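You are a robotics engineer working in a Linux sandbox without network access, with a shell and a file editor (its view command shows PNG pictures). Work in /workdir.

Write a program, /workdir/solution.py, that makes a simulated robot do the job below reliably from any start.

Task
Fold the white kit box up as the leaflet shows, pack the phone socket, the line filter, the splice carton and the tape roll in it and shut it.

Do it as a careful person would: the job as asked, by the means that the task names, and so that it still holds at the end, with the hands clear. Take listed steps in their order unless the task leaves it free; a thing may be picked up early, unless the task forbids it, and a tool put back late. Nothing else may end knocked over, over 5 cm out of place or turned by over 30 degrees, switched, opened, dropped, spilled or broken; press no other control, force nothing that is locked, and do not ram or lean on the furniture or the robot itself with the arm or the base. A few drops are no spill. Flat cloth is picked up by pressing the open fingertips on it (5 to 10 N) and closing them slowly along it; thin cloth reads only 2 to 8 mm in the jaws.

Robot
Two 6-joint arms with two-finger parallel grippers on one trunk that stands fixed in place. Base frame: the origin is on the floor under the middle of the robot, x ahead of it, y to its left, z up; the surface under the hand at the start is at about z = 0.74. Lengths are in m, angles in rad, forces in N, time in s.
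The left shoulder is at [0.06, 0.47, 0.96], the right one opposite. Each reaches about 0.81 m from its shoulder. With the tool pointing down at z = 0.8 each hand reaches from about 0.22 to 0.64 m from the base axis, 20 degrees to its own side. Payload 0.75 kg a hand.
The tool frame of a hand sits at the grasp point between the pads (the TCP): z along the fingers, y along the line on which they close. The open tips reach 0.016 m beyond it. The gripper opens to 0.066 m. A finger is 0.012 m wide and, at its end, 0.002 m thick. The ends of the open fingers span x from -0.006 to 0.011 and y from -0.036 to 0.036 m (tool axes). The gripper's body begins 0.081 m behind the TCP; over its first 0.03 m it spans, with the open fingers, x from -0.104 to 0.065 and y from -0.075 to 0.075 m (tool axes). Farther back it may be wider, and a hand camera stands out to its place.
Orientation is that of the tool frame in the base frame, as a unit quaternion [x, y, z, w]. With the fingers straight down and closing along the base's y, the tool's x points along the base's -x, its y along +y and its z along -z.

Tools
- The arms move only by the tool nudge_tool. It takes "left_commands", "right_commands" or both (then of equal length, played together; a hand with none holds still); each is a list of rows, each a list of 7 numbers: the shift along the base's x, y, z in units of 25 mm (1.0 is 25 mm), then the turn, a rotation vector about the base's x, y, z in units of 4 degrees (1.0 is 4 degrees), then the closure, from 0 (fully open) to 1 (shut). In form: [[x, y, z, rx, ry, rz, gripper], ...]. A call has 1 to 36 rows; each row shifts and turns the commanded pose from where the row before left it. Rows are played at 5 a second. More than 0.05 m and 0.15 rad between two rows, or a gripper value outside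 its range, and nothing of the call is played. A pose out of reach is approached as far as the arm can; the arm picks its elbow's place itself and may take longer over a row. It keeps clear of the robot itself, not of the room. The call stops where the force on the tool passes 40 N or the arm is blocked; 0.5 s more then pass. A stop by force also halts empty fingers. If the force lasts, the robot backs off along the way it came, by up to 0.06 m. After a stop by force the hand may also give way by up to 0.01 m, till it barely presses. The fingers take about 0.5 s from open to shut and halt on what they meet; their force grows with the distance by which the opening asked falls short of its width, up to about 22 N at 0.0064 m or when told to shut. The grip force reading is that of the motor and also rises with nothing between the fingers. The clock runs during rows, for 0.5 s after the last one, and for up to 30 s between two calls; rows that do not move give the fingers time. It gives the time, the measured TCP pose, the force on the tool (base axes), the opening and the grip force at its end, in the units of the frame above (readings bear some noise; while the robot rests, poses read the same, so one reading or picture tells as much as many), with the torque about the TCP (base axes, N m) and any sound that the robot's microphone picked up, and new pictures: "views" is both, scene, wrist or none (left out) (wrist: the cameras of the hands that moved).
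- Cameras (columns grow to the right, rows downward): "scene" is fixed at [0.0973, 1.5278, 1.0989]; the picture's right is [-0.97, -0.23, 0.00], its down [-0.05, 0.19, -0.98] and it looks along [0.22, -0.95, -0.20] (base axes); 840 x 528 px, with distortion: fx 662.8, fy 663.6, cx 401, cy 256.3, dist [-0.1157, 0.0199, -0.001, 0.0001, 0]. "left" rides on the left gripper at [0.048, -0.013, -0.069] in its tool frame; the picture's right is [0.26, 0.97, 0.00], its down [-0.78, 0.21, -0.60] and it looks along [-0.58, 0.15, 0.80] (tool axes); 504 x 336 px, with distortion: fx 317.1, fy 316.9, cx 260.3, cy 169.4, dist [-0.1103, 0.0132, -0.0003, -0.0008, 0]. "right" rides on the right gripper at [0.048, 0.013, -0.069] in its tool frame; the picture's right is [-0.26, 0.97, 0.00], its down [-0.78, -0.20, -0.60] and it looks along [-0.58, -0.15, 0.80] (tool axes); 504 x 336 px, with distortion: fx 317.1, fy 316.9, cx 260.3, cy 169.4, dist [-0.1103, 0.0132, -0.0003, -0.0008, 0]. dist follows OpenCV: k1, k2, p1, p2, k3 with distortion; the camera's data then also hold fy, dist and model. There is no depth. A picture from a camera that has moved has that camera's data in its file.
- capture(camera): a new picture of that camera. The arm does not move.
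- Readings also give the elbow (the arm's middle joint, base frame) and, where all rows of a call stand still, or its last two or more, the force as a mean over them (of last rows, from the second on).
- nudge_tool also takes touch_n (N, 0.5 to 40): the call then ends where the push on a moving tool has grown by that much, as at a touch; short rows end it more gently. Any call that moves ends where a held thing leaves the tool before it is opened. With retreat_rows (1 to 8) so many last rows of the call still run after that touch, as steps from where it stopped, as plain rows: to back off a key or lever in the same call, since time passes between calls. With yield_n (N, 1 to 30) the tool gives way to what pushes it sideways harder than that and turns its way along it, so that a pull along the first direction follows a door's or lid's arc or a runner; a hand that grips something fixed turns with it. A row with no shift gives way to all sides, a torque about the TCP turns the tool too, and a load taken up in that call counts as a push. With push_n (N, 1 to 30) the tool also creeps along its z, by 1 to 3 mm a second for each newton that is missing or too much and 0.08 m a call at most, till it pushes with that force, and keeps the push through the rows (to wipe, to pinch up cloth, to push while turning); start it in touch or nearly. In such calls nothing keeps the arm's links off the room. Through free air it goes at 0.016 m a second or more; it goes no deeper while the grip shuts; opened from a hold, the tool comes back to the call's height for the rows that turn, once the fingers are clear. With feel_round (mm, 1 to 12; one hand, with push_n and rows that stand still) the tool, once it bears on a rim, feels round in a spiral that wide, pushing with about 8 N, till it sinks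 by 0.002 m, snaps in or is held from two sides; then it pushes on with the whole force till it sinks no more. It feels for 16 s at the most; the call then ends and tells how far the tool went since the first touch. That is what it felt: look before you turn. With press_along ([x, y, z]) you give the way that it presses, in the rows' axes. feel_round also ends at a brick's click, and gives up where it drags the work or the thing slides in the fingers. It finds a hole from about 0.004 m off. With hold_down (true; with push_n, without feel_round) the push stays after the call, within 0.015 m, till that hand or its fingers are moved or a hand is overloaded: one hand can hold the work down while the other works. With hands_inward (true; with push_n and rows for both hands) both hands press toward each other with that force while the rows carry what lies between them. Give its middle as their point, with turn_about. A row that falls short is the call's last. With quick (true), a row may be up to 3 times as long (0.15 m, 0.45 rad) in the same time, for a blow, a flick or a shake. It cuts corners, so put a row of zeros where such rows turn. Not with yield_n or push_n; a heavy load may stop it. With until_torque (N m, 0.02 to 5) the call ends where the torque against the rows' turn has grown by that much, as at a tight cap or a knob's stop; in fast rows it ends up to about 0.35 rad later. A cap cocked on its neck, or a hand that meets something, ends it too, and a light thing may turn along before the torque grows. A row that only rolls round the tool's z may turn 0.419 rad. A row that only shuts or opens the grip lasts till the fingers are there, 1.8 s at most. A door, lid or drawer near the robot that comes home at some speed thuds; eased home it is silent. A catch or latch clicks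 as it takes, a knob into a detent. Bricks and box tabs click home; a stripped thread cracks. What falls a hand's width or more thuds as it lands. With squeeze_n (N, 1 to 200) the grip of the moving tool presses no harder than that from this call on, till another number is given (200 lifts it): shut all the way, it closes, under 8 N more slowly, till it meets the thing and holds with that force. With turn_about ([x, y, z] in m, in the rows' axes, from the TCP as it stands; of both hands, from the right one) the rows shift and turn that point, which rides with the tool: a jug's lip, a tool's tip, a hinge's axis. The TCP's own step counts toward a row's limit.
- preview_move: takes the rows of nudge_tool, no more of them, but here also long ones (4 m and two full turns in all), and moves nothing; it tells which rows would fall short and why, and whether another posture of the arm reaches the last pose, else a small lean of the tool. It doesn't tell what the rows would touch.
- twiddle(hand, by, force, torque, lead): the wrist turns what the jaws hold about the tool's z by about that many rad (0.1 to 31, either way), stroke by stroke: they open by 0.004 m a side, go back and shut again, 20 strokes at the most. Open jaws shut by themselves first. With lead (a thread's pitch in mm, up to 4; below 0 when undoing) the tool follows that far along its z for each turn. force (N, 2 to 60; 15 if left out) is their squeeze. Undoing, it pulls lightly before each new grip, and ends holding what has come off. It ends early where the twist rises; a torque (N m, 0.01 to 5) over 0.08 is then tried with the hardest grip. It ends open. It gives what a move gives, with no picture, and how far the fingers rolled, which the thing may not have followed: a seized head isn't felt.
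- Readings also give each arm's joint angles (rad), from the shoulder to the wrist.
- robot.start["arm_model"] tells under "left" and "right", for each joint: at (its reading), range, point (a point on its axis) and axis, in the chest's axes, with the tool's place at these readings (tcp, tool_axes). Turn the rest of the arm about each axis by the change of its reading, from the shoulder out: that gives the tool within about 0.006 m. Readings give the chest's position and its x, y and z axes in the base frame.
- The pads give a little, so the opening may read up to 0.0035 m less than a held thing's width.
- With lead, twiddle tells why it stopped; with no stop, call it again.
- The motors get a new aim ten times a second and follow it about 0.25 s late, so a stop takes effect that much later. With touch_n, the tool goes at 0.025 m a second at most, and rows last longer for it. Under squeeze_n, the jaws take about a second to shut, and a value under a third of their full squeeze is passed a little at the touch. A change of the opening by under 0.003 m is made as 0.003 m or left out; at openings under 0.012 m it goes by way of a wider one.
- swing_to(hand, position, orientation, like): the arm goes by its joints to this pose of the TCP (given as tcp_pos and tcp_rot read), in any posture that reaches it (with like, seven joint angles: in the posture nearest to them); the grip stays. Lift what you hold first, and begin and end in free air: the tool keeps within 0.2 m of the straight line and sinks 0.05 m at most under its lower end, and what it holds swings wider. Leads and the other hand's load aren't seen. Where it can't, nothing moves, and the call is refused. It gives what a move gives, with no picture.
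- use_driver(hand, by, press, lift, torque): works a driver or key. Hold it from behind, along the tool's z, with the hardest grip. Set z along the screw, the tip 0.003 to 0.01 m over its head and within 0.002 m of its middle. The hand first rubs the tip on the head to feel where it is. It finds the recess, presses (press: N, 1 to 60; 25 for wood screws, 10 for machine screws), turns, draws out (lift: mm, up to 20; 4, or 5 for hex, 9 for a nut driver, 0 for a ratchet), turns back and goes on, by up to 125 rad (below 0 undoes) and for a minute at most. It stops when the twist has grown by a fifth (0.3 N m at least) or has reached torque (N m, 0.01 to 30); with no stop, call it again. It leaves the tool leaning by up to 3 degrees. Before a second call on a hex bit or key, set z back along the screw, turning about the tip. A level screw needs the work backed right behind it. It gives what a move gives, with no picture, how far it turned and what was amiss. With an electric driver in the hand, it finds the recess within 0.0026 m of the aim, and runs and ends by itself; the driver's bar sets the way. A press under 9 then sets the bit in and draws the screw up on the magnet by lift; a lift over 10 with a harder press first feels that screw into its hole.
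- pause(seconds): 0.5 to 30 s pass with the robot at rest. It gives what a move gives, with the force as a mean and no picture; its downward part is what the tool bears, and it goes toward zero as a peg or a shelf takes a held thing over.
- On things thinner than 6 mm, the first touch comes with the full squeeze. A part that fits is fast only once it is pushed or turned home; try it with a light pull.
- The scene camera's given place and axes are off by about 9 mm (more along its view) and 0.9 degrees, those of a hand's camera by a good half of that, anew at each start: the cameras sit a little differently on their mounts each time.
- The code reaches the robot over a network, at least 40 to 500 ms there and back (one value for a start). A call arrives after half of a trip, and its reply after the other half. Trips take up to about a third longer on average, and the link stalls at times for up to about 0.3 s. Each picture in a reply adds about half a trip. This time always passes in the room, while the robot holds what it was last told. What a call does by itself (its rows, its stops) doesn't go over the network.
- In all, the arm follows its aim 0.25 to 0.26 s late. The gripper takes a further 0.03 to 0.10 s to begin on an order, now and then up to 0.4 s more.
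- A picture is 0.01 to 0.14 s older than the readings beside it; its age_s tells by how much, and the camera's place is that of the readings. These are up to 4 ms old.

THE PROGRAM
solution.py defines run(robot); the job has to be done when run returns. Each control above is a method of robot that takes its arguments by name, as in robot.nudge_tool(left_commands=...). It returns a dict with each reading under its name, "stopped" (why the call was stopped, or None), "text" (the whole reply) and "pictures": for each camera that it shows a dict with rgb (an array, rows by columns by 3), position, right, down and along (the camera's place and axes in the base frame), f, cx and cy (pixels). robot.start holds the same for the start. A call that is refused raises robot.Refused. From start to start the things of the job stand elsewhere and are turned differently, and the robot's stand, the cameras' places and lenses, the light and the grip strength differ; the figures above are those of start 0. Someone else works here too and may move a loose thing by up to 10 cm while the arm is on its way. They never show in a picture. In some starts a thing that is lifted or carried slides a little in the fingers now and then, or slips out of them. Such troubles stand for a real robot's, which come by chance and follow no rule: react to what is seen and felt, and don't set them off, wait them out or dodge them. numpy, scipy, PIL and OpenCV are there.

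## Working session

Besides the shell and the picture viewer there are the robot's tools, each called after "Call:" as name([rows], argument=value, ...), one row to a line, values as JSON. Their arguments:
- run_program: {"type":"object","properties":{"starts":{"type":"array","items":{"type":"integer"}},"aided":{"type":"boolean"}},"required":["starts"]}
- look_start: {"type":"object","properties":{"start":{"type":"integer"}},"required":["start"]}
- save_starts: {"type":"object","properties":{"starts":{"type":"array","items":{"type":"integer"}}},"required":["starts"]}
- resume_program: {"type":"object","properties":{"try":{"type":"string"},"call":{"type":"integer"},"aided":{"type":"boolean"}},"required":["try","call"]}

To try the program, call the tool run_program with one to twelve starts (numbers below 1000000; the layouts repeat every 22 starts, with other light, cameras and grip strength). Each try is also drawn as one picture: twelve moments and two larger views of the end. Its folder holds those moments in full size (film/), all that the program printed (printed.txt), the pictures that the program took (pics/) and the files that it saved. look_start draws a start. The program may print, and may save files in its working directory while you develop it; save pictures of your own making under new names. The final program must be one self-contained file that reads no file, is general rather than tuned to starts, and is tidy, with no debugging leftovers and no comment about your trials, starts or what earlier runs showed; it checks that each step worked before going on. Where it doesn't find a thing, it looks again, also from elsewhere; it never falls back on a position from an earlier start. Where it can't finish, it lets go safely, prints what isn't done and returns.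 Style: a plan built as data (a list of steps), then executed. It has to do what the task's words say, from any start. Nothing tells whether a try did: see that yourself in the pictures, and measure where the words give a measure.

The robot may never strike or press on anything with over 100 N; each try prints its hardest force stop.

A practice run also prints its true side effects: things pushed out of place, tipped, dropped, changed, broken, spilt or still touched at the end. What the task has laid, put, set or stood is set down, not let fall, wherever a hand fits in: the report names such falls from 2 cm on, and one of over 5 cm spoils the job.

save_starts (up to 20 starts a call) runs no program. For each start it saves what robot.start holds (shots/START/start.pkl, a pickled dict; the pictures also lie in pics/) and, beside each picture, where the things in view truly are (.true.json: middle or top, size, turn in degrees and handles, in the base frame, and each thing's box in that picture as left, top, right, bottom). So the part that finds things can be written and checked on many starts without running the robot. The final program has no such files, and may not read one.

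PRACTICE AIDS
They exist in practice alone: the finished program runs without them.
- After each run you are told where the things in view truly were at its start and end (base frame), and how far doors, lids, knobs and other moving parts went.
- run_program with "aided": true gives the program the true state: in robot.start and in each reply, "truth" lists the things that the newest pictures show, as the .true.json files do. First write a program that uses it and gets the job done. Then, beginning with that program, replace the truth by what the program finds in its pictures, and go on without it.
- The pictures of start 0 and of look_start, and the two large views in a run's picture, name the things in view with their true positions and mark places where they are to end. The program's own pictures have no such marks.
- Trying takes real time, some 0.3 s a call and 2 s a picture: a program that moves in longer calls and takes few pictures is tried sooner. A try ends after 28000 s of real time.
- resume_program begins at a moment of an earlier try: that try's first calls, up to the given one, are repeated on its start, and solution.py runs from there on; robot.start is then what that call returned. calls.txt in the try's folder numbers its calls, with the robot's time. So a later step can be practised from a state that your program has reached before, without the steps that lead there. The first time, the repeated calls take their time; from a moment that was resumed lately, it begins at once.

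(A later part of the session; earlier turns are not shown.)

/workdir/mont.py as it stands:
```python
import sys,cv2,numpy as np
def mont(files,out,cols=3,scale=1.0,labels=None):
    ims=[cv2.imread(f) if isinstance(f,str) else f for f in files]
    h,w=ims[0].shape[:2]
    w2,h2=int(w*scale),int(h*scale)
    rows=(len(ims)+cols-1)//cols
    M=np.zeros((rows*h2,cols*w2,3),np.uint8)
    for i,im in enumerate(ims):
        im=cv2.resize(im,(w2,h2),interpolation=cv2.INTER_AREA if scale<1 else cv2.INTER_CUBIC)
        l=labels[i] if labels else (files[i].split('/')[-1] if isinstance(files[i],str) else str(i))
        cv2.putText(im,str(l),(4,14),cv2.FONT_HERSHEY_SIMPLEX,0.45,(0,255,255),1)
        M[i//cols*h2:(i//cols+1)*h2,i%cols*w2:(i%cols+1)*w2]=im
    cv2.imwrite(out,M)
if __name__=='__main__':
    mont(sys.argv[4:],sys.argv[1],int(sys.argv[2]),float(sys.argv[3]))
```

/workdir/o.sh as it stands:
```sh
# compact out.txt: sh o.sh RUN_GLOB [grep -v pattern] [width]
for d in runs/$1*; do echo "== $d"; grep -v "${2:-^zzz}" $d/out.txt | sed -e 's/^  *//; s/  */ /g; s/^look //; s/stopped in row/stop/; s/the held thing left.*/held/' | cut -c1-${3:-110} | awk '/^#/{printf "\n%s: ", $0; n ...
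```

```bash
cd /workdir && cat src/e_fold.py src/g_plan.py
```

```text
# ---------------------------------------------------------------- folding

def pitched(arm, lean):
    """Box axes of a tool that closes across the box and leans toward its arm's own side, its camera below."""
    return leaning(arm.side * EX, 0, -lean)


def corner(point, R, side):
    """The pose that puts the fingertips' lower (1) or upper (-1) corners at this point."""
    return placed(np.asarray(point, float) - R[:, 0] * side * TIP_WIDTH / 2, R)


@contextmanager
def holding(job, arm, point, lean, force, width=40):
    """Hold the box down with both fingertips while the other hand works; then take both hands off."""
    rig, T = job.rig, job.box.frame @ corner(point, pitched(arm, lean), 1)
    above = pose(EZ * (100 - point[2])) @ T
    job.park(job.other(arm))
    rig.travel(arm, above, width, squeeze_n=FULL_SQUEEZE)
    job.touch()
    rig.move(arm, pose(EZ * 4) @ T, Via())
    rig.settle(arm)
    rig.move(arm, Via(T, rows=1), Via(force=-EZ * force, rows=3))
    yield job.other(arm)
    job.park(job.other(arm))
    rig.move(arm, Via(force=EZ * 0, rows=2), above)


def holding_floor(job, x=0):
    return holding(job, job.left, [x, 55, .5], 35, 16)


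def holding_front_wall(job):
    return holding(job, job.right, [0, -90.5, 52], 45, 12, 56)


def fold_ear(job, arm, side, end):
    """One finger sweeps the ear round. A back ear is then pressed against its side wall, so that it stays in."""
    rig, frame, ear = job.rig, job.box.frame, f"{side} {end} ear"
    s, e, height = -SIDE[side], (1 if end == "back" else -1), 30
    slant = height / np.tan(np.radians(job.box.angles[f"{side} side"]))

    def at(R, inward, beyond, width, up=0):
        tips = [s * (91 + slant - inward + width / 2), e * (92.1 + beyond), height + up]
        return Via(frame @ placed(tips, R), width)
    splay = 30 * np.tan(np.radians(max(0, -job.box.angles[ear])))
    sweep = [(-24 - splay, 26, 8), (8, 32, 40), (26, 22, 52), (36, 2, 52), (36, -16, 52), (30, -28, 46)]
    ways = [(22, 8), (32, 8), (40, 8), (42, 12), (48, 16)]
    hand = lambda lean, roll: leaning(arm.side * EX, roll * s * arm.side, -lean)
    lean, roll = arm.easiest(ways, lambda way: [at(hand(*way), *point).pose for point in sweep])
    R, gap = hand(lean, roll), 7 + .35 * roll
    rig.travel(arm, at(R, *sweep[0], 60).pose, 8, squeeze_n=FULL_SQUEEZE)
    job.touch(ear, between=(-40, 104))
    rig.move(arm, at(R, *sweep[0]), Via())
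    rig.move(arm, *[at(R, *point) for point in sweep[1:]], step=9)
    if end == "back":
        rig.move(arm, at(R, slant + gap - 2, -28, gap)._replace(rows=6), Via(rows=2), at(R, *sweep[-1])._replace(rows=4))
    rig.move(arm, at(R, 36, -10, 52), at(R, 36, 22, 52), at(R, 36, 22, 52, 60), step=14)
    job.assume({ear: 90 if end == "back" else 70})


def front_ear_in(job, side):
    """The left hand holds the floor so near the side wall that one finger keeps the wall from tipping inward."""
    if job.angle(f"{side} front ear") > 55:
        return True
    wall_top = 91 + 52 * cosd(min(job.angle(f"{side} side") + 1, 86))
    with holding_floor(job, (46 - wall_top) * SIDE[side]) as arm:
        fold_ear(job, arm, side, "front")


def back_ears_in(job):
    sides = [side for side in ("right", "left") if job.angle(f"{side} back ear") < 80]
    if not sides:
        return True
    with holding_front_wall(job) as arm:
        for side in sides:
            fold_ear(job, arm, side, "back")


def across_front(job, arm, x, path):
    """Waypoints in front of the box from (roll, opening, y, z of the outer fingertip), with the hand turned as suits the arm."""
    def vias(way):
        result = []
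        for roll, width, y, z in path:
            R = leaning(EY, roll, way[0] * np.interp(roll, [10, 42], [1, 0]))
            tips = np.array([x, y, z]) + R[:, 1] * width / 2
            result.append(Via(job.box.frame @ placed(tips, flipped(R) if way[1] else R), width))
        return result
    ways = [(pitch, flip) for pitch in (0, -12, -20, -28) for flip in (False, True)]
    return vias(arm.easiest(ways, lambda way: [via.pose for via in vias(way)]))


def scoop(job, arm, path):
    """Slide a finger under the inner wall's raised edge, then follow this path there and back."""
    rig = job.rig
    above, before, *stroke = across_front(job, arm, 0, [(36, 34, -213, 70), (36, 34, -213, 4.4), (36, 34, -213, 2.4),
                                                        (36, 34, -192, 2.4), (36, 34, -183, 11), *path, (36, 60, -215, 50)])
    rig.travel(arm, above.pose, above.width, squeeze_n=FULL_SQUEEZE)
    job.touch("front wall", "wall top", between=(-4, 86))
    rig.move(arm, before, Via())
    rig.settle(arm)
    rig.move(arm, *stroke[:3], step=6)
    rig.move(arm, *stroke[3:-3], Via(), step=9)
    rig.move(arm, *stroke[-3:])


def front_wall_up(job):
    if job.angle("front wall") > 14:
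        return True
    if crease(job, "inner wall", 5, 0, in_place=True):
        with holding_floor(job) as arm:
            scoop(job, arm, [(36, 50, -165, 24), (36, 62, -145, 48), (36, 66, -123, 62), (36, 66, -145, 50), (36, 66, -185, 46)])
            job.assume({"front wall": 26})


def inner_wall_creased(job):
    """With the front wall pinned down, the inner wall is bent over on its own creases."""
    if job.angle("wall top") > 45:
        return True
    with holding(job, job.left, [0, -106, .5], 50, 18, 8) as arm:
        scoop(job, arm, [(40, 42, -172, 24), (44, 44, -155, 32), (46, 44, -138, 32), (48, 44, -127, 26),
                         (44, 50, -160, 34), (40, 60, -200, 42)])
        job.assume({"front wall": 9, "wall top": 60})


def roll_inner_wall(job, arm):
    """The outer finger raises the front wall and backs it; the inner one rocks the inner wall over the ears and down."""
    rig = job.rig
    stages = dict(
        above=[(45, 66, -205, 45)],
        under=[(45, 66, -175, 12), (45, 66, -158, 3.5), (45, 66, -138, 3.5), (45, 66, -132, 12)],
        rise=[(46, 66, -128, 27), (52, 66, -119, 36), (58, 66, -106, 39)],
        upright=[(60, 66, -92, 41)],
        narrow=[(60, 46, -92, 41)],
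        level=[(40, 45, -93, 41), (26, 41, -94, 40), (12, 35, -95.5, 40)],
        ease=[(30, 42, -96, 40), (58, 48, -96, 40), (58, 66, -97, 40), (58, 66, -105, 39)],
        down=[(10, 33, -96, 33), (8, 26, -96, 24), (4, 23, -96, 13), (0, 22, -97, 7)],
        home=[(0, 4, -94.5, 7)],
        off=[(0, 30, -107, 30), (0, 30, -107, 85)])
    vias = iter(across_front(job, arm, -10, sum(stages.values(), [])))
    stages = {name: [next(vias) for _ in path] for name, path in stages.items()}
    rig.travel(arm, stages["above"][0].pose, OPEN, squeeze_n=FULL_SQUEEZE)
    job.touch("front wall", "wall top", between=(-4, 180))
    for name in ("under", "rise", "upright", "narrow", "level", "ease", "upright", "narrow", "level", "down"):
        rig.move(arm, *stages[name], Via(), step=7, spin=.07)
    if arm.miss()[2] < 15:
        click_tabs(job, arm, stages["home"][0].pose)
    rig.move(arm, Via(force=EZ * 0, rows=2), Via(width=30, rows=2), *stages["off"], squeeze_n=FULL_SQUEEZE)


def click_tabs(job, arm, low):
    """Pinch the double wall shut at its foot, ease the tabs into their slots, then grip it at the top and press them home."""
    rig, across = job.rig, job.box.frame[:3, 0]
    loosen = lambda: Via(width=12, force=EZ * 0, rows=2)
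    for x in (0, 45, -30):
        at = pose(across * x) @ low
        moves = [([Via(at, 0, rows=5), Via(rows=3), loosen(), Via(rows=2)], FULL_SQUEEZE),
                 ([Via(width=0, rows=3), Via(rows=5), Via(force=-EZ * 12, rows=2), Via(rows=3)], 6),
                 ([loosen(), pose(EZ * 36) @ at, Via(width=0, rows=3), Via(rows=2), Via(force=-EZ * 14, rows=2), Via(rows=3)], FULL_SQUEEZE),
                 ([Via(force=-EZ * 24, rows=2), Via(rows=3)], FULL_SQUEEZE)]
        if x:
            rig.move(arm, loosen(), pose(EZ * 36) @ at, at)
        for vias, squeeze in moves:
            rig.move(arm, *vias, squeeze_n=squeeze)
            if rig.clicks >= 2:
                return


def inner_wall_rolled(job):
    if job.rig.clicks >= 2:
        rolled = {"front wall": 90, "wall top": 87, "inner wall": 93}
        job.unsure = {}
        job.assume({**rolled, **{f"{side} {panel}": 90 for side in SIDE for panel in ("side", "front ear")}})
        return True
    job.look()
    with holding_floor(job) as arm:
        roll_inner_wall(job, arm)


def back_wall_up(job):
    """Pinch a wing and take the lid up till the back wall stands. Let go, the wall stays a little raised."""
    if job.angle("back wall") > 12:
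        return True
    rig, box = job.rig, job.box
    with holding_front_wall(job) as arm:
        def at(wall, lid, up=0):
            T = box.but(angles={"back wall": wall, "lid": lid}).placements()["lid"]
            lean = np.interp(wall + lid, [0, 20, 100], [8, 8, -48])
            return placed(carry(T, [-87.5, 212, 26 + up]), box.frame[:3, :3] @ pitched(arm, lean))
        rig.travel(arm, at(0, 0, 70), 40, squeeze_n=FULL_SQUEEZE)
        job.touch("back wall", between=(-2, 70))
        job.touch("lid", between=(-12, 30))
        rig.move(arm, at(0, 0), Via(), Via(width=0, rows=4), Via(rows=2))
        rising = [at(wall, np.interp(wall, [0, 20, 90], [0, 10, 16])) for wall in range(14, 85, 10)]
        rig.move(arm, *rising, Via(), step=14)
        rig.move(arm, *rising[:0:-1], at(24, 0), Via(), Via(width=40, rows=3), at(24, 0, 65))
        job.assume({"back wall": 19})


def on_outside(box, panel, along, lid, flap=0):
    """A point on the lid's or the flap's outer face (box axes) when the back wall stands, and the face's inward normal."""
    T = inv(box.frame) @ box.but(angles={"back wall": 90, "lid": lid, "lid flap": flap}).placements()[panel]
    return carry(T, [0, PANELS[panel].hinge + along, -CARD]), T[:3, 2]


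def lid_shut(job):
    """The left hand raises the lid, lowers it with one finger and backs the box with the other. The right tucks the flap in."""
    if job.angle("lid") > 84 and job.angle("back wall") > 80:
        return True
    rig, box, arm, helper = job.rig, job.box, job.left, job.right
    rest, R = box.angles["back wall"] + .78 * box.angles["lid"], pitched(helper, 45)
    arc = lambda radius, angle: ([0, 94.6 + radius * cosd(angle), radius * sind(angle)], 48, 4)
    on_lid = lambda along, lid, roll, width: (on_outside(box, "lid", along, lid)[0], roll, width)
    backing = lambda dy, dz=0: box.frame @ corner([0, -96.1 + dy, 38 + dz], R, -1)

    def hooked(lid):
        point = on_outside(box, "lid", 62, lid)[0]
        return point, np.degrees(np.arctan2(point[2] - 43, 96.2 - point[1])), np.hypot(point[2] - 43, 96.2 - point[1]) - 1

    def behind(way, point, roll, width):
        hand = leaning(-EY, roll, way[0])
        tips = np.array(point) - hand[:, 1] * (width / 2 + 1) + EZ * abs(sind(way[0])) * TIP_WIDTH / 2
        return Via(box.frame @ placed(tips, flipped(hand) if way[1] else hand), min(width, OPEN))

    def on_flap(along, lid, flap):
        point, normal = on_outside(box, "lid flap", along, lid, flap)
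        return box.frame @ corner(point, R, np.clip(10 * R[:, 0] @ normal, -1, 1))
    raising = [arc(300, rest + 12), arc(275, rest - 8), arc(215, rest - 7),
               *[arc(np.interp(a, [20, 84], [208, 188]), a) for a in np.linspace(rest, 85, 8)],
               ([0, 104, 88], 48, 10), ([0, 96, 60], 48, 20)]
    lowering = [on_lid(8, 4, 48, 24), on_lid(24, 17, 48, 40), on_lid(28, 32, 46, 54), on_lid(34, 46, 44, 64),
                on_lid(48, 54, 42, 66), hooked(61), hooked(70)]
    ways = [(pitch, flip) for pitch in (0, 12, -12, 20, -20) for flip in (False, True)]
    way = arm.easiest(ways, lambda way: [behind(way, *point).pose for point in raising + lowering + [hooked(92)]])
    rig.travel(arm, behind(way, *raising[0]).pose, 4, squeeze_n=FULL_SQUEEZE)
    rig.travel(helper, backing(-25, 60), 56, squeeze_n=FULL_SQUEEZE)
    job.touch("back wall", "lid")
    rig.move(helper, backing(-15), backing(0), Via())
    rig.move(arm, *[behind(way, *point) for point in raising[1:-2]])
    rig.move(arm, *[behind(way, *point) for point in raising[-2:]], step=14)
    rig.move(arm, *[behind(way, *point) for point in lowering], Via(), step=7)
    rig.settle(arm)
    inward = box.frame[:3, 1] * 2
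    rig.move(helper, backing(-38, 10), backing(-40, 70), on_flap(31, 70, 42), on_flap(31, 70, 55))
    pushing = [Via(on_flap(30, 70, angle), force=inward, rows=2) for angle in (70, 85, 100, 115)]
    rig.play({helper: helper.path(pushing + [Via(rows=2)]), arm: arm.path([Via(force=-inward, rows=4)])})
    rig.play({arm: arm.path([behind(way, *hooked(81))._replace(rows=6), Via(rows=2)]),
              helper: helper.path([Via(on_flap(24, 78, 110), rows=6)])})
    T = helper.true_pose(helper.aim)
    rig.play({helper: helper.path([Via(pose([0, -15, 6]) @ T, force=EZ * 0, rows=2), pose([0, -80, 60]) @ T]),
              arm: arm.path([Via(force=EZ * 0, rows=2)])})
    rig.move(arm, behind(way, *hooked(91))._replace(rows=5), Via(force=-EZ * 4, rows=2), Via(rows=3))
    T = arm.true_pose(arm.aim)
    rig.move(arm, Via(pose([0, 6, 5]) @ T, force=EZ * 0, rows=2), pose([0, 12, 120]) @ T)
    job.assume({"back wall": 89, "lid": 92, "lid flap": 88})


# ---------------------------------------------------------------- the plan

# A step's function checks whether its goal is reached and returns True if so; else it makes one attempt.
Step = namedtuple("Step", "goal work arguments attempts", defaults=((), 5))

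PLAN = [
    Step("blank found and left hand calibrated", calibrate, ("left", 13), 3),
    Step("left side up", crease, ("left side", 62, 146, True), 12),
    Step("bench looked over", look_round, (1,)),
    Step("way clear for the blank", make_room, (), 10),
    Step("blank in the middle", bring_to, (CREASING_PLACE,)),
    Step("right hand calibrated", calibrate, ("right", 8), 3),
    Step("things looked for", look_round, (3,)),
    Step("room to fold", make_room, (), 10),
    Step("right side up", crease, ("right side", 75, 152), 16),
    Step("left side upright", crease, ("left side", 75, 152), 8),
    Step("left wing up", crease, ("left lid wing", 84, 174), 16),
    Step("right wing up", crease, ("right lid wing", 84, 174), 16),
    Step("flap up", crease, ("lid flap", 60, 129), 16),
    Step("inner wall's edge raised", crease, ("inner wall", 6.5, 0), 12),
    Step("box in both hands' reach", bring_to, (FOLDING_PLACE,)),
    Step("right front ear in", front_ear_in, ("right",)),
    Step("left front ear in", front_ear_in, ("left",)),
    Step("front wall up", front_wall_up, (), 8),
    Step("inner wall creased", inner_wall_creased),
    Step("inner wall rolled and its tabs home", inner_wall_rolled),
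    Step("back ears in", back_ears_in),
    Step("back wall and lid up", back_wall_up),
    *[Step(f"{name} packed", pack, (name,), 12) for name in SIZES],
    Step("lid shut", lid_shut),
]


def reach(job, step):
    """Work at a step till its own check finds it done. Returns whether it did."""
    for job.attempt in range(step.attempts):
        try:
            if step.work(job, *step.arguments):
                return True
        except Trouble as trouble:
            print(f"{step.goal}: {trouble}")
            job.withdraw()
    return False


def run(robot):
    job = Job(robot)
    steps = list(PLAN)
    while steps and reach(job, steps[0]):
        steps.pop(0)
    job.withdraw()
    print("Not done: " + "; ".join(step.goal for step in steps) if steps else "The box is folded, packed and shut.")
```

```bash
cd /workdir && cat src/f_pack.py src/z_dev.py; cat ds.py
```

```text
# ---------------------------------------------------------------- moving the things

# Where each thing goes in the box, and where the right hand puts things down for the left (box axes).
SLOTS = {"phone socket": (26, -48), "line filter": (-45, -31), "splice carton": (42, 27), "tape roll": (-36, 31)}
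HANDOVER = (-70, -160)
INSIDE = np.array([82, 82])    # how far from the floor's middle a thing may reach, clear of the wings and the flap

# A way to move a thing: the tool's pose where it takes it, the thing as it lies in the jaws, their span, and its goal.
Transfer = namedtuple("Transfer", "pose item span goal")


def hand_points(width):
    """Points on the fingers and just ahead of the camera and the gripper's body, in tool axes."""
    fingers = [(x, s * (width / 2 + y), TIP[2] - d) for s in (1, -1) for d in range(0, 72, 4)
               for x in (-1.6 - .37 * d, TIP[0], 8.1 + .2 * d) for y in (RECESS * d, TIP_THICKNESS + .44 * d)]
    camera = [(x, y, -60) for x in (35, 50, 65) for y in range(-30, 31, 10)]
    return np.array(fingers + camera + [(x, y, -75) for x in range(-104, 66, 13) for y in range(-75, 76, 15)], float)


def headroom(heights, points):
    return (points[:, 2] - BENCH - heights[cells(points)]).min()


def within_reach(arm, T):
    """Whether the arm gets there and a little higher, and keeps off the robot's body."""
    return min(carry(T, TIP)[0] - 10, carry(T, -EZ * 130)[0]) > 235 and arm.room([T, pose(EZ * 45) @ T]) > .045


def grasps(arm, item, heights, tilt):
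    """The ways in which the hand can take a thing, the plainest first: the tool's pose, the thing in the jaws, their span."""
    quarters = {0: 0, 90: 0 if item.length == item.width else 150} if item.length < OPEN - 4 else {0: 0}
    leeway = 10 if item.width > 50 else 24
    turns = [(q + skew, cost + 2 * abs(skew), item.length if q else item.width) for q, cost in quarters.items()
             for skew in ([0] if cost else np.linspace(-leeway, leeway, 7))]
    turns = [(a, 0, item.width) for a in range(0, 180, 15)] if item.round else turns
    ways = product(turns, (0, 8, -8), [pitch for pitch in (0, -12, 12, -24, 24, -34, -45) if abs(pitch) <= tilt], (0, 180))
    for (angle, _, span), roll, pitch, flip in sorted(ways, key=lambda way: way[0][1] + 4 * abs(way[1]) + abs(way[2])):
        held = Item(item.name, item.x, item.y, item.yaw + (angle if item.round else (angle + 45) % 90 - 45))
        R = leaning(turn(EZ, item.yaw + angle + flip) @ EY, roll, pitch)
        T = placed([item.x, item.y, BENCH + 5.5 + OPEN / 2 * abs(sind(roll)) + TIP_WIDTH / 2 * abs(sind(pitch))], R)
        if within_reach(arm, T) and headroom(heights, carry(T, hand_points(min(span + 22, OPEN)))) > 2:
            yield T, held, span


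def carrying(move, heights):
    """The tool's poses along the way of a transfer, each as low as what lies beneath allows."""
    A, B = move.item, move.goal
    hold, spin = inv(A.frame) @ move.pose, (B.yaw - A.yaw + 180) % 360 - 180
    shares = np.linspace(0, 1, 2 + int(max(np.hypot(B.x - A.x, B.y - A.y) / 18, abs(spin) / 6)))
    items = [Item(A.name, A.x + (B.x - A.x) * t, A.y + (B.y - A.y) * t, A.yaw + spin * t) for t in shares]
    wide, hand = cv2.dilate(heights, square(13)), hand_points(move.span)
    lifts = [14 - min(headroom(wide, item.points() - EZ * item.height), headroom(wide, carry(item.frame @ hold, hand))) for item in items]
    return [pose(EZ * max(lifts[max(k - 1, 0):k + 2])) @ item.frame @ hold for k, item in enumerate(items)]


def plan_transfer(job, arm, item, places, tilt):
    """The plainest way to take a thing to one of these places (x, y, turns), the earlier the better; or None."""
    heights, best = job.heights(without=item.name), (np.inf, None)
    for rank, (T, held, span) in enumerate(islice(grasps(arm, item, heights, tilt), 24)):
        hold, hand = inv(held.frame) @ T, hand_points(span + 8)
        for order, (x, y, turns) in enumerate(places):
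            if 3 * rank + order >= best[0]:
                break
            for yaw in sorted(turns, key=lambda yaw: -cosd(yaw - held.yaw)):
                move = Transfer(T, held, span, Item(item.name, x, y, yaw))
                U = move.goal.frame @ hold
                if (within_reach(arm, U) and headroom(heights, carry(U, hand)) > 1 and heights[cells(move.goal.points())].max() < 4
                        and arm.room([T, *carrying(move, heights), U]) > .045):
                    best = (3 * rank + order, move)
                    break
    return best[1]


def places_in_box(job, item):
    """Free places on the box's floor round the thing's own slot; the more attempts have failed, the more."""
    offsets = sorted(product(range(-120, 121, 3), repeat=2), key=norm)
    slots = [slot for slot in np.add(SLOTS[item.name], offsets) if (np.abs(slot) + [item.length / 2, item.width / 2] < INSIDE).all()]
    room = cv2.dilate(job.heights(without=item.name), square(3))
    spots = (Item(item.name, *carry(job.box.frame, [*slot, 0])[:2], job.box.yaw) for slot in slots)
    turns = job.box.yaw + np.arange(0, 360, 15 if item.round else 90 if item.length == item.width else 180)
    free = ((spot.x, spot.y, turns) for spot in spots if room[cells(spot.points())].max() < 4)
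    return list(islice(free, 21 * 3 ** (job.attempt // 3)))


def places_on_bench(job, item, allowed, near):
    """Bare places with room for a hand around them, the nearest first."""
    free = (distance_from(~job.bare) > 42) & (distance_from(job.heights(without=item.name) > 0) > 60) & allowed
    spots = GRID[::4, ::4][free[::4, ::4] & (GRID[::4, ::4, 0] > 310)]
    return [(x, y, np.arange(0, 360, 30)) for x, y, _ in sorted(spots, key=lambda spot: norm(spot[:2] - near))[:120]]


def overlook(job, arm, T):
    """A pose just over a grasp from which the camera sees the thing; it leans toward the shoulder as far as it must."""
    heights, axis = cv2.dilate(job.heights(), square(13)), unit(np.cross(EZ, arm.shoulder - T[:3, 3]))
    poses = [placed(carry(T, TIP), turn(axis, lean) @ T[:3, :3]) @ pose([20, 0, -90]) for lean in (0, 8, 16, 24)]
    poses = [pose(EZ * max(0, 30 - headroom(heights, carry(U, hand_points(OPEN))))) @ U for U in poses]
    return next((U for U in poses if arm.room([U]) > .04), poses[-1])


def transfer(job, arm, name, places_for, tilt=45):
    """Look at a thing from just over it, pick it up and set it down elsewhere. Returns False if the hand has no way to."""
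    rig, item = job.rig, job.items[name]
    move = plan_transfer(job, arm, item, places_for(item), tilt)
    if not move:
        return False
    if not job.note_item(job.picture_from(arm, overlook(job, arm, move.pose)), name):
        job.lose(name, item.frame[:3, 3])
        raise Trouble(f"the {name} is not where it was")
    item = job.items[name]
    move = plan_transfer(job, arm, item, places_for(item), tilt)
    if not move:
        return False
    holds = lambda: -6 < arm.opening - move.span < 6
    rig.travel(arm, pose(EZ * 45) @ move.pose, min(move.span + 22, OPEN))
    rig.move(arm, pose(EZ * 28) @ move.pose, Via())
    rig.settle(arm, 1.5)
    job.lose(name, item.frame[:3, 3])
    rig.move(arm, move.pose, Via(), step=10)
    if arm.miss()[2] > 7:
        raise Trouble(f"a finger has landed on the {name}")
    rig.move(arm, Via(width=0, rows=4), Via(rows=2))
    if not holds():
        raise Trouble(f"the {name} is not held as planned")
    down = pose(EZ * job.heights()[cells(move.goal.points())].max()) @ move.goal.frame @ inv(move.item.frame) @ move.pose
    arm.bias = np.zeros(6)
    if not rig.move(arm, *carrying(move, job.heights()), Via(), step=18, may_stop=True) or not holds():
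        job.lose(name, carry(arm.true_pose(), TIP))
        set_down(job, arm, move)
        raise Trouble(f"the {name} has slipped")
    job.lose(name, move.goal.frame[:3, 3])
    rig.settle(arm, 2)
    if rig.move(arm, down, Via(), step=10, may_stop=True) and holds():
        job.items[name] = move.goal
    rig.move(arm, Via(width=min(move.span + 8, OPEN), rows=3), Via(rows=1), *carrying(move, job.heights())[-1:], step=14)
    return True


def set_down(job, arm, move):
    """Lower what may still be in the jaws onto what lies beneath, and let it go."""
    T = arm.true_pose()
    if arm.opening > 10:
        foot = carry(T @ inv(move.pose), move.item.points() - EZ * move.item.height)
        job.rig.move(arm, Via(pose(-EZ * max(0, headroom(job.heights(), foot) - 2)) @ T, 0), step=10, may_stop=True)
        job.rig.move(arm, Via(width=min(arm.opening + 10, OPEN), rows=3))


def work_area(job):
    """The distance from where the blank and the fingers that fold it are going to be."""
    flat = [Box(box.x, box.y, box.yaw) for box in (CREASING_PLACE, FOLDING_PLACE)]
    way = [Box(job.box.x, job.box.y, job.box.yaw).toward(CREASING_PLACE, share) for share in (.4, .6, .8)]
    lanes = np.array([np.r_[point, 0] + PANELS[name].outward * (length + d) + np.cross(PANELS[name].outward, EZ) * side
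                      for name, (point, length) in CREASES.items() for d in range(0, 45, 3) for side in range(-18, 19, 3)])
    return distance_from(heights_of(np.concatenate([box.points() for box in flat + way] + [carry(box.frame, lanes) for box in flat])) > 0)


def look_round(job, count):
    for x, y in LOOKOUTS[:count]:
        job.survey(x, y)
    return True


def make_room(job):
    """Put aside the things that lie where the box is to be folded, as far as the calibrated hands can."""
    job.look()
    for name in list(job.lost):
        job.find(name)
    distance = work_area(job)
    in_the_way = [name for name, item in job.items.items() if distance[cells(item.points())].min() < 8]
    aside = lambda item: places_on_bench(job, item, distance > 55, item.frame[:2, 3])
    for further in ([], LOOKOUTS[-2:]) if in_the_way else ():
        for x, y in further:
            job.survey(x, y)
        if any(transfer(job, arm, name, aside) for name in in_the_way for arm in job.calibrated()[::-1]):
            return False
    return True


def pack(job, name):
    """The left hand packs. What it cannot take as it lies is first put where it can."""
    job.look()
    item = job.find(name)
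    if (np.abs(carry(inv(job.box.frame), item.points())[:, :2]) < INSIDE + 4).all():
        return True
    if not transfer(job, job.left, name, lambda item: places_in_box(job, item), 24):
        handy, point = norm(GRID[..., :2] - job.left.shoulder[:2], axis=2) < 575, carry(job.box.frame, [*HANDOVER, 0])[:2]
        neighbours = sorted(job.items, key=lambda other: norm((job.items[other].frame - item.frame)[:2, 3]))
        for other, arm in product(neighbours[:2], (job.right, job.left)):
            if transfer(job, arm, other, lambda item: places_on_bench(job, item, handy, point)):
                return False
        job.lose(name, item.frame[:3, 3])


import os, pickle, time, traceback
OUT = open('out.txt', 'w')
_m = re.search(r'(\d+)_start(\d+)', os.getcwd())
RUN, START = (int(_m[1]), int(_m[2])) if _m else (0, int(os.environ.get('START', 14)))
def say(*a): print(*a, file=OUT, flush=True)
def r1(v, n=1): return np.round(np.asarray(v, float), n).tolist()
AB = {'left side':'LS','right side':'RS','left front ear':'LFE','right front ear':'RFE','left back ear':'LBE','right back ear':'RBE','front wall':'FW','wall top':'WT','inner wall':'IW','back wall':'BW','lid':'LID','left lid wing':'LW','right lid wing':'RW','lid flap':'FL'}
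class Log:
    def __init__(s, robot):
        s.r = robot; s.start = robot.start; s.Refused = robot.Refused; s.log = [('start', {}, dict(robot.start, pictures=dict(robot.start.get('pictures', {}))))]; s.truth = {}; s.take(robot.start)
    def hook(s, n, k, r): pass
    def take(s, r):
        if 'truth' in r: s.truth = {t['name'].replace('white kit box ', '').replace('white kit box', 'box'): t for t in r['truth']}
    def __getattr__(s, n):
        f = getattr(s.r, n)
        def g(**k):
            r = f(**k); s.log.append((n, k, dict(r, pictures=dict(r.get('pictures') or {})))); s.take(r); s.hook(n, k, r)
            if n == 'nudge_tool':
                x = [l for l in r['text'].split('\n') if l and not l.startswith(('left_', 'right_', 'time', 'chest', 'left joints', 'right joints', 'stops so', 'picture')) and '.png' not in l]
                if x: say('   !', OFFSET + len(s.log) - 1, re.sub(r'\(the readings.*?\)', '', ' '.join(x))[:130])
            return r
        return g
def true_box(job):
    th = job.rig.robot.truth
    if 'box' not in th: return None
    if 'back wall' not in th and 'lid' in th:
        p = (np.array(th['lid']['pivot']) - th['box']['centre']) * 1000; p = turn(EZ, -th['box']['yaw']) @ p; th['back wall'] = dict(now=np.degrees(np.arctan2(p[2], p[1] - 94.6)), pivot=None)
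    if 'lid' not in th and 'lid flap' in th:
        p = (np.array(th['lid flap']['pivot']) - th['box']['centre']) * 1000; p = turn(EZ, -th['box']['yaw']) @ p - EY * 94.6; lid = np.degrees(np.arccos(np.clip((p[1:] @ p[1:] - 52.1 ** 2 - 182 ** 2) / (2 * 52.1 * 182), -1, 1))) * (norm(p[1:]) < 230)
        th['lid'] = dict(now=lid, pivot=None); th.setdefault('back wall', dict(now=np.degrees(np.arctan2(p[2], p[1]) - np.arctan2(182 * sind(lid), 52.1 + 182 * cosd(lid))), pivot=None))
    b = th['box']; flat = lambda *n: all(k in th and abs(th[k]['now']) < 2 for k in n)
    ref = {'left side': (-91, 0), 'right side': (91, 0), 'front wall': (0, -94.5), 'back wall': (0, 94.6)}
    if flat('front wall'): ref['wall top'] = (0, -146.6)
    if flat('back wall'): ref['lid'] = (0, 146.7)
    a = np.array([(0, 0)] + [v for k, v in ref.items() if k in th and th[k]['pivot'] is not None]); c = np.array([b['centre'][:2]] + [th[k]['pivot'][:2] for k in ref if k in th and th[k]['pivot'] is not None]) * 1000
    yaw = np.degrees(np.angle((((c - c.mean(0)) @ [1, 1j]) * ((a - a.mean(0)) @ [1, -1j])).sum())) if len(a) > 2 else b['yaw']
    return Box(*(c.mean(0) - turn(EZ, yaw)[:2, :2] @ a.mean(0)), yaw, {k: th[k]['now'] if k in th and k != 'floor' else job.box.angles[k] for k in PANELS})
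TRACE = open('trace.txt', 'w'); STATES = {}; OFFSET = 0; FAKE = os.environ.get('FAKE'); RESUME = None; STOP = None; SNAP = ()
import sys
def angles_text(th, only=None): return ' '.join(f"{v}{th[k]['now']:.0f}" for k, v in AB.items() if k in th and abs(th[k]['now']) > 1.5 and (not only or k in only))
def call_no(job): return OFFSET + len(job.rig.robot.log) - 1
def box_error(job):
    b = true_box(job) if job.box else None
    if b is None or not hasattr(job, 'D'): return b, ''
    E = inv(job.box.frame) @ job.D @ b.frame; th = job.rig.robot.truth
    return b, f"{E[0,3]:.1f},{E[1,3]:.1f},{heading(E):.1f}" + (f" tilt{th['box']['tilt']}" if th['box']['tilt'] > 1 else '')
def trace(job, n, k, r):
    if 'left_tcp_pos' not in r or job.box is None: return
    f = sys._getframe(2); names = []
    while f and len(names) < 2:
        if f.f_code.co_name not in ('g', 'call', 'play', 'move', 'hook', '<lambda>', 'travel', 'wrapped'): names.append(f'{f.f_code.co_name}:{f.f_lineno}')
        f = f.f_back
    t = f"c{call_no(job)} t{r['time_s']:.0f} {' '.join(names)}"; B = inv(job.box.frame)
    for a in job.rig.arms.values():
        if a.name + '_commands' in k or k.get('hand') == a.name:
            a.read(r); t += f" {a.name[0]}{str([round(v) for v in carry(B @ a.true_pose(), TIP)]).replace(' ', '')}e{str([round(v) for v in a.miss()]).replace(' ', '')} w{a.opening:.1f}/{a.width:.0f} g{a.squeeze:.0f} F{norm(a.felt):.0f}"
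    print(t, '|', box_error(job)[1], angles_text(job.rig.robot.truth), file=TRACE, flush=True)
_locate, _look, _note, _plan, _calibrate = locate_box, Job.look, Job.note_item, plan_transfer, calibrate
def locate_box(picture, box, loose, slack):
    job = JOB; picture.share = 0; before = job.box; found, unsure = _locate(picture, box, loose, slack); job.box = found or box
    b, e = box_error(job); job.box = before; th = job.rig.robot.truth
    say(f"  look c{call_no(job)} sh{picture.share:.2f}", 'FAIL' * (not found), e, *[f"{AB[n]}{(found or box).angles[n]:.0f}{'?' * (n in unsure)}" + (f"/{th[n]['now'] + (th['inner wall']['now'] if n == 'wall top' and 'inner wall' in th else 0):.0f}" if n in th else '') for n in loose])
    return found, unsure
def note_item(job, picture, name):
    old = dict(job.items); r = _note(job, picture, name); th = job.rig.robot.truth
    if name in th and hasattr(job, 'D'):
        c = carry(job.D, np.array(th[name]['centre']) * 1000); t = Item(name, c[0], c[1], th[name]['yaw'] + heading(job.D)); px = picture.project(t.points()); vis = (picture.shows(px) & (sample(picture.fingers, px) == 0)).mean()
        if r: i = job.items[name]; say(f"  see c{call_no(job)} {name[:6]} {i.x:.0f},{i.y:.0f} e{np.hypot(i.x - t.x, i.y - t.y):.0f},{0 if i.round else (i.yaw - t.yaw + 45) % 90 - 45:.0f}")
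        elif vis > .9: say(f"  MISS c{call_no(job)} {name[:6]} {t.x:.0f},{t.y:.0f}")
    elif r: i = job.items[name]; say(f"  see c{call_no(job)} {name[:6]} {i.x:.0f},{i.y:.0f}")
    return r
Job.note_item = note_item
def plan_transfer(job, arm, item, places, tilt):
    t = time.time(); m = _plan(job, arm, item, places, tilt)
    say(f"  plan {arm.name[0]} {item.name[:6]} n{len(places)}", f"tilt{np.degrees(np.arccos(-m.pose[2, 2])):.0f} skew{m.item.yaw - item.yaw:.0f} -> {m.goal.x:.0f},{m.goal.y:.0f}" if m else None, f't{time.time() - t:.0f}' * (time.time() - t > 3)); return m
ARM_KEYS = ('command', 'aim', 'width', 'force', 'drift', 'bias', 'adrift')
def dump(job, k):
    return pickle.dumps(dict(k=k, arms={n: {k: getattr(a, k) for k in ARM_KEYS} for n, a in job.rig.arms.items()}, box=job.box and vars(job.box), clicks=job.rig.clicks, D=getattr(job, 'D', None),
        cams={a.name: (c.values, c.mount, c.tints, c.hidden) for a, c in job.cameras.items()}, items={n: (i.x, i.y, i.yaw) for n, i in job.items.items()}, rest=dict(lost=job.lost, bare=job.bare, stirred=job.stirred, unsure=job.unsure, attempt=job.attempt)))
def load(job, data):
    d = pickle.loads(data); job.box = Box(**d['box']); job.rig.clicks = d['clicks']; vars(job).update(d['rest']); job.items = {n: Item(n, *v) for n, v in d['items'].items()}
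    if d['D'] is not None: job.D = d['D']
    for a, c in job.cameras.items():
        v, c.mount, c.tints, c.hidden = d['cams'][a.name]; c.adopt(v); c.last.fingers = c.hidden; vars(a).update(d['arms'][a.name])
    return d['k']
def logged(k, step):
    def work(job, *a):
        if job.box: STATES[call_no(job)] = dump(job, k)
        if job.attempt == 0: say(f"# {k} {step.goal} c{call_no(job)} t{job.rig.reply['time_s']:.0f}")
        if STOP is not None and k >= STOP: raise KeyboardInterrupt
        try: r = step.work(job, *a)
        except Trouble as e: say(f'  TROUBLE c{call_no(job)}', e); raise
        if k == 0 and true_box(job): job.D = job.box.frame @ inv(true_box(job).frame)
        if step.work is calibrate: c = job.cameras[job.rig.arms[a[0]]]; say('  cal', len(c.views), r1(c.misfits, 0))
        if r and k in SNAP: job.rig.robot.capture(camera='scene')
        return r
    return step._replace(work=work)
_run, _init = run, Job.__init__
def run(robot):
    global OFFSET
    L = Log(robot); t = time.time(); PLAN[:] = [logged(k, s) for k, s in enumerate(PLAN)]
    if RESUME: OFFSET = RESUME[1]; L.start = dict(robot.start, pictures=pickle.load(open(f'/workdir/runs/{RESUME[0]:03d}_start{START}/first.pkl', 'rb')))
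    pickle.dump(L.start['pictures'], open('first.pkl', 'wb'))
    def init(job, robot):
        global JOB
        JOB = job; _init(job, robot); L.hook = lambda n, k, r: trace(job, n, k, r)
        if RESUME:
            for c in job.cameras.values(): c.last.rgb = c.last.rgb
            del PLAN[:load(job, pickle.load(open(f'/workdir/runs/{RESUME[0]:03d}_start{START}/states.pkl', 'rb'))[RESUME[1]])]
    Job.__init__ = init
    try: _run(L)
    except KeyboardInterrupt: pass
    except Exception: say(traceback.format_exc()[-900:])
    finally: pickle.dump(STATES, open('states.pkl', 'wb')); pickle.dump(L.log, open('log.pkl', 'wb')); say('real', round(time.time() - t), 'sim', JOB.rig.reply.get('time_s'), '|', angles_text(L.truth))
# dataset of wrist pictures with truth from runs' logs
import pickle,glob,os,sys
os.chdir('/tmp'); exec(''.join(open(f).read() for f in sorted(glob.glob('/workdir/src/[a-m]_*.py')))+open('/workdir/src/z_dev.py').read()); os.chdir('/workdir')
def dataset(d,cal=None,lo=1):
    L=pickle.load(open(d+'/log.pkl','rb')); s=int(d.split('start')[1]); st=dict(L[0][2])
    if not {'left','right'}<=set(st['pictures']): st['pictures']=pickle.load(open(f'/workdir/shots/{s%22}/start.pkl','rb'))['pictures']
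    class R: start=st; truth={}
    job=Job(R); restore(job,cal or (d+'/cal.pkl' if os.path.exists(d+'/cal.pkl') else f'runs/033_start{s}/cal.pkl'))
    for i,(n,k,r) in enumerate(L):
        if 'left_tcp_pos' in r: job.rig.note(dict(r))
        if 'truth' in r:
            Log.take(R,r)
            try: cheat(job)
            except Exception as e: pass
        for h,p in (r.get('pictures') or {}).items():
            if h!='scene' and i>=lo:
                job.rig.reply=dict(pictures={h:p}); yield i,job,job.cameras[job.rig.arms[h]].take(),job.box,dict(R.truth)
def draw(p,b,T=None):
    im=np.ascontiguousarray(p.rgb[...,::-1]).copy(); im[p.hidden>0,2]=120; e=box_edges(p,b,T,cuts=True)
    for q,o in zip(e.pixels,e.outline):
        if np.abs(q).max()<1e4: cv2.circle(im,tuple(map(int,np.round(q))),1,(0,200,0) if o else (255,0,0),-1)
    return im
from mont import mont
```

```bash
cd /workdir && sh o.sh 058_start0 '^zzz' 100
```

```text
== runs/058_start0

# 0 blank found and left hand calibrated c0 t0: c18 sh1.00  | cal 14 [3.0, 2.0, 2.0, 3.0, 2.0, 4.0, 2.0, 1.0, 2.0, 1.0, 3.0, 6.0, 3.0, 5.0] | 
# 1 left side up c18 t72: c26 sh0.95 -0.8,0.1,-0.1 LS2/3 | c34 sh1.00 0.9,-0.6,-0.2 LS27/25 | c41 sh1.00 -0.0,0.1,-0.1 LS50/50 | c51 sh0.66 -6.0,-0.5,-0.1 LS67/74 LFE-1/-1 LBE-1/-1 | 
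# 2 bench looked over c51 t158: see c52 phone 371,11 e1,-1 | see c52 line f 454,-55 e1,0 | see c52 tape r 550,51 e1,0 | 
# 3 way clear for the blank c52 t164: plan l phone n13 tilt0 skew0 -> 566,540  | see c53 phone 370,12 e1,-1 | plan l phone n39 tilt0 skew0 -> 566,540  | plan l line f n28 tilt46 skew8 -> 578,-36  | MISS c63 line f 453,-55 | TROUBLE c63 the line filter is not where it was | c68 sh0.97 -0.2,0.2,-0.1 | see c69 line f 454,-53 e2,0 | see c69 tape r 550,51 e1,0 | plan l tape r n52 tilt45 skew0 -> 590,12  | see c70 tape r 548,51 e1,0 | plan l tape r n52 tilt45 skew0 -> 590,12  | plan l line f n29 None  | see c79 phone 566,539 e2,0 | plan l line f n120 tilt45 skew0 -> 686,432  | MISS c80 line f 402,-23 | TROUBLE c80 the line filter is not where it was | c85 sh0.98 0.5,0.4,-0.1 | see c86 line f 388,-15 e1,1 | see c86 tape r 590,11 e1,0 | plan l line f n120 tilt0 skew0 -> 650,468  | see c87 line f 387,-16 e2,-0 | plan l line f n120 tilt0 skew0 -> 650,468  | 
# 4 blank in the middle c98 t296: c104 sh0.97 -0.6,-0.2,-0.1 | 
# 5 right hand calibrated c104 t317: c115 sh0.95 -0.2,-0.6,-0.0 | cal 8 [3.0, 3.0, 3.0, 3.0, 3.0, 4.0, 2.0, 2.0] | 
# 6 things looked for c115 t364: see c117 tape r 590,12 e2,0 | see c118 tape r 590,12 e1,0 | 
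# 7 room to fold c119 t377: 
# 8 right side up c119 t377: c129 sh0.85 4.7,0.5,-0.3 RS8/3 | c138 sh0.69 1.5,-0.0,-0.2 RS4/3 | ! 144 stop 1 (left hand): held | c149 sh0.86 0.1,0.3,-0.0 RS21/22 | c158 sh0.91 -0.8,0.6,-0.2 RS37/37 | c165 sh0.97 -0.4,0.1,-0.2 | c173 sh0.96 -0.5,-0.6,0.1 RS59/58 | c183 sh0.96 -0.4,0.8,-0.2 RS78/78 RFE-2/-2 RBE-2/-2 | 
# 9 left side upright c183 t544: c191 sh0.91 -0.5,0.0,-0.1 LS81/80 LFE-4/-5 LBE-5/-5 | 
# 10 left wing up c191 t565: c198 sh0.90 -0.2,0.6,-0.0 LW-0/0 | c206 sh0.86 0.8,0.1,0.2 LW29/27 | c215 sh0.94 -1.0,0.2,-0.2 LW58/57 | c224 sh0.88 -0.2,0.1,-0.1 LW90/90 | 
# 11 right wing up c224 t652: c232 sh0.58 -0.4,0.0,0.1 RW10/10 | c241 sh0.31 FAIL -8.4,-2.3,2.6 RW35?/33 | c242 sh0.91 -0.7,-0.7,-0.3 RW33/33 | c251 sh0.98 -1.4,0.8,-0.4 RW62/62 | c261 sh0.94 -0.8,-0.0,-0.1 RW93/93 | 
# 12 flap up c261 t764: c269 sh0.92 -0.7,0.2,0.0 FL6?/3 | c270 sh0.84 -1.1,-0.6,0.0 FL3 | c277 sh0.83 -0.8,-0.3,-0.2 FL28/29 | c285 sh0.96 -0.3,0.1,0.0 FL56/55 | c294 sh0.87 -0.2,4.6,-0.1 FL67/71 | 
# 13 inner wall's edge raised c294 t863: c302 sh0.90 -0.2,-0.2,0.0 | c311 sh0.68 0.6,-0.4,-0.3 WT16/8 | 
# 14 box in both hands' reach c311 t907: c319 sh0.65 1.4,0.5,-0.1 | 
# 15 right front ear in c319 t929: c331 sh0.92 -0.3,-0.1,-0.1 RFE68/69 | 
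# 16 left front ear in c331 t968: c343 sh0.97 0.0,-0.3,0.0 LFE69/69 | 
# 17 front wall up c343 t1003: c356 sh0.78 0.2,0.8,0.0 FW27/26 WT13/14 | 
# 18 inner wall creased c356 t1042: c371 sh0.82 -0.2,0.6,-0.1 FW11/9 WT58/60 | 
# 19 inner wall rolled and its tabs home c371 t1085: ! 391 heard: click, click | 
# 20 back ears in c394 t1154: c395 sh0.62 -0.4,5.3,-0.3 | c413 sh0.22 FAIL 53.1,7.5,-0.4 RBE90?/89 LBE90?/-1 | c414 sh0.36 FAIL 53.0,7.5,-0.3 RBE90?/89 LBE90?/-1 | c415 sh0.49 FAIL 53.0,7.5,-0.3 RBE90?/89 LBE90?/-1 | c416 sh0.87 -1.4,5.2,-0.2 RBE83/89 LBE-2/-1 | c417 sh0.48 FAIL -1.4,5.2,-0.2 RBE83?/89 LBE-2?/-1 | c418 sh0.78 -3.7,4.7,-0.2 RBE82/89 LBE-1/-1 | c432 sh0.63 -6.3,1.6,-0.5 LBE-5/89 | c447 sh0.58 -4.5,0.7,0.0 LBE93/92 | 
# 21 back wall and lid up c447 t1330: c461 sh0.74 -0.7,0.6,-0.1 BW21/21 LID1/-2 | 
# 22 phone socket packed c461 t1378: plan l phone n21 tilt0 skew0 -> 462,99  | see c462 phone 567,540 e0,0 | plan l phone n21 tilt0 skew0 -> 462,99  | 
# 23 line filter packed c472 t1407: plan l line f n21 tilt0 skew0 -> 392,106  | see c473 line f 650,466 e1,-0 | plan l line f n21 tilt0 skew0 -> 392,106  | 
# 24 splice carton packed c484 t1442: see c486 line f 389,107 e1,-1 | see c490 tape r 590,11 e1,0 | see c491 phone 461,98 e1,-0 | MISS c491 line f 389,108 | see c493 phone 462,98 e0,-3 | see c499 phone 462,97 e1,0 | MISS c499 line f 389,108 | see c499 splice 244,63 e1,-0 | plan l splice n21 None  | plan r splice n120 None  | plan l splice n120 None  | plan r line f n120 None  | plan l line f n120 tilt12 skew-8 -> 338,-24  | see c500 line f 404,106 e15,0 | plan l line f n120 tilt12 skew-8 -> 338,-24  | plan l splice n21 None  | plan r splice n120 None  | plan l splice n120 None  | plan r line f n120 tilt0 skew0 -> 338,-24  | see c513 line f 323,-24 e1,0 | plan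 r line f n120 tilt0 skew0 -> 338,-24  | plan l splice n21 None  | plan r splice n120 None  | plan l splice n120 None  | plan r line f n120 tilt0 skew0 -> 338,-24  | see c521 line f 337,-23 e1,-0 | plan r line f n120 tilt0 skew0 -> 338,-24  | plan l splice n63 None  | plan r splice n120 None  | plan l splice n120 None  | plan r line f n120 tilt0 skew0 -> 338,-24  | see c531 line f 338,-21 e1,-1 | plan r line f n120 tilt0 skew0 -> 338,-24  | plan l splice n63 None  | plan r splice n120 None  | plan l splice n120 None  | plan r line f n120 tilt0 skew0 -> 338,-24  | see c541 line f 339,-22 e1,-1 | plan r line f n120 tilt0 skew0 -> 338,-24  | plan l splice n63 None  | plan r splice n120 None  | plan l splice n120 None  | plan r line f n120 tilt0 skew0 -> 338,-24  | see c552 line f 338,-24 e1,-1 | plan r line f n120 tilt0 skew0 -> 338,-24  | plan l splice n189 None  | plan r splice n120 None  | plan l splice n120 None  | plan r line f n120 tilt0 skew0 -> 338,-24  | see c562 line f 340,-21 e1,-1 | plan r line f n120 tilt0 skew0 -> 338,-24  | plan l splice n189 None  | plan r splice n120 None  | plan l splice n120 None  | plan r line f n120 tilt0 skew0 -> 338,-24  | see c572 line f 339,-24 e1,-0 | plan r line f n120 tilt0 skew0 -> 338,-24  | plan l splice n189 None  | plan r splice n120 None  | plan l splice n120 None  | plan r line f n120 tilt0 skew0 -> 338,-24  | see c583 line f 339,-24 e1,-1 | plan r line f n120 tilt0 skew0 -> 338,-24  | plan l splice n346 None  | plan r splice n120 None  | plan l splice n120 None  | plan r line f n120 tilt0 skew0 -> 338,-24  | see c593 line f 339,-22 e1,-0 | plan r line f n120 tilt0 skew0 -> 338,-24  | plan l splice n346 None  | plan r splice n120 None  | plan l splice n120 None  | plan r line f n120 tilt0 skew0 -> 338,-24  | see c603 line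 f 339,-23 e1,-1 | plan r line f n120 tilt0 skew0 -> 338,-24  | plan l splice n346 None  | plan r splice n120 None  | plan l splice n120 None  | plan r line f n120 tilt0 skew0 -> 338,-24  | see c614 line f 340,-25 e1,-1 | plan r line f n120 tilt0 skew0 -> 338,-24  | real 2261 sim 1735.7 | LS91 RS90 LFE90 LBE92 RBE89 BW21 LID-2 LW90 RW92 FL70 | 
15:54:11
```

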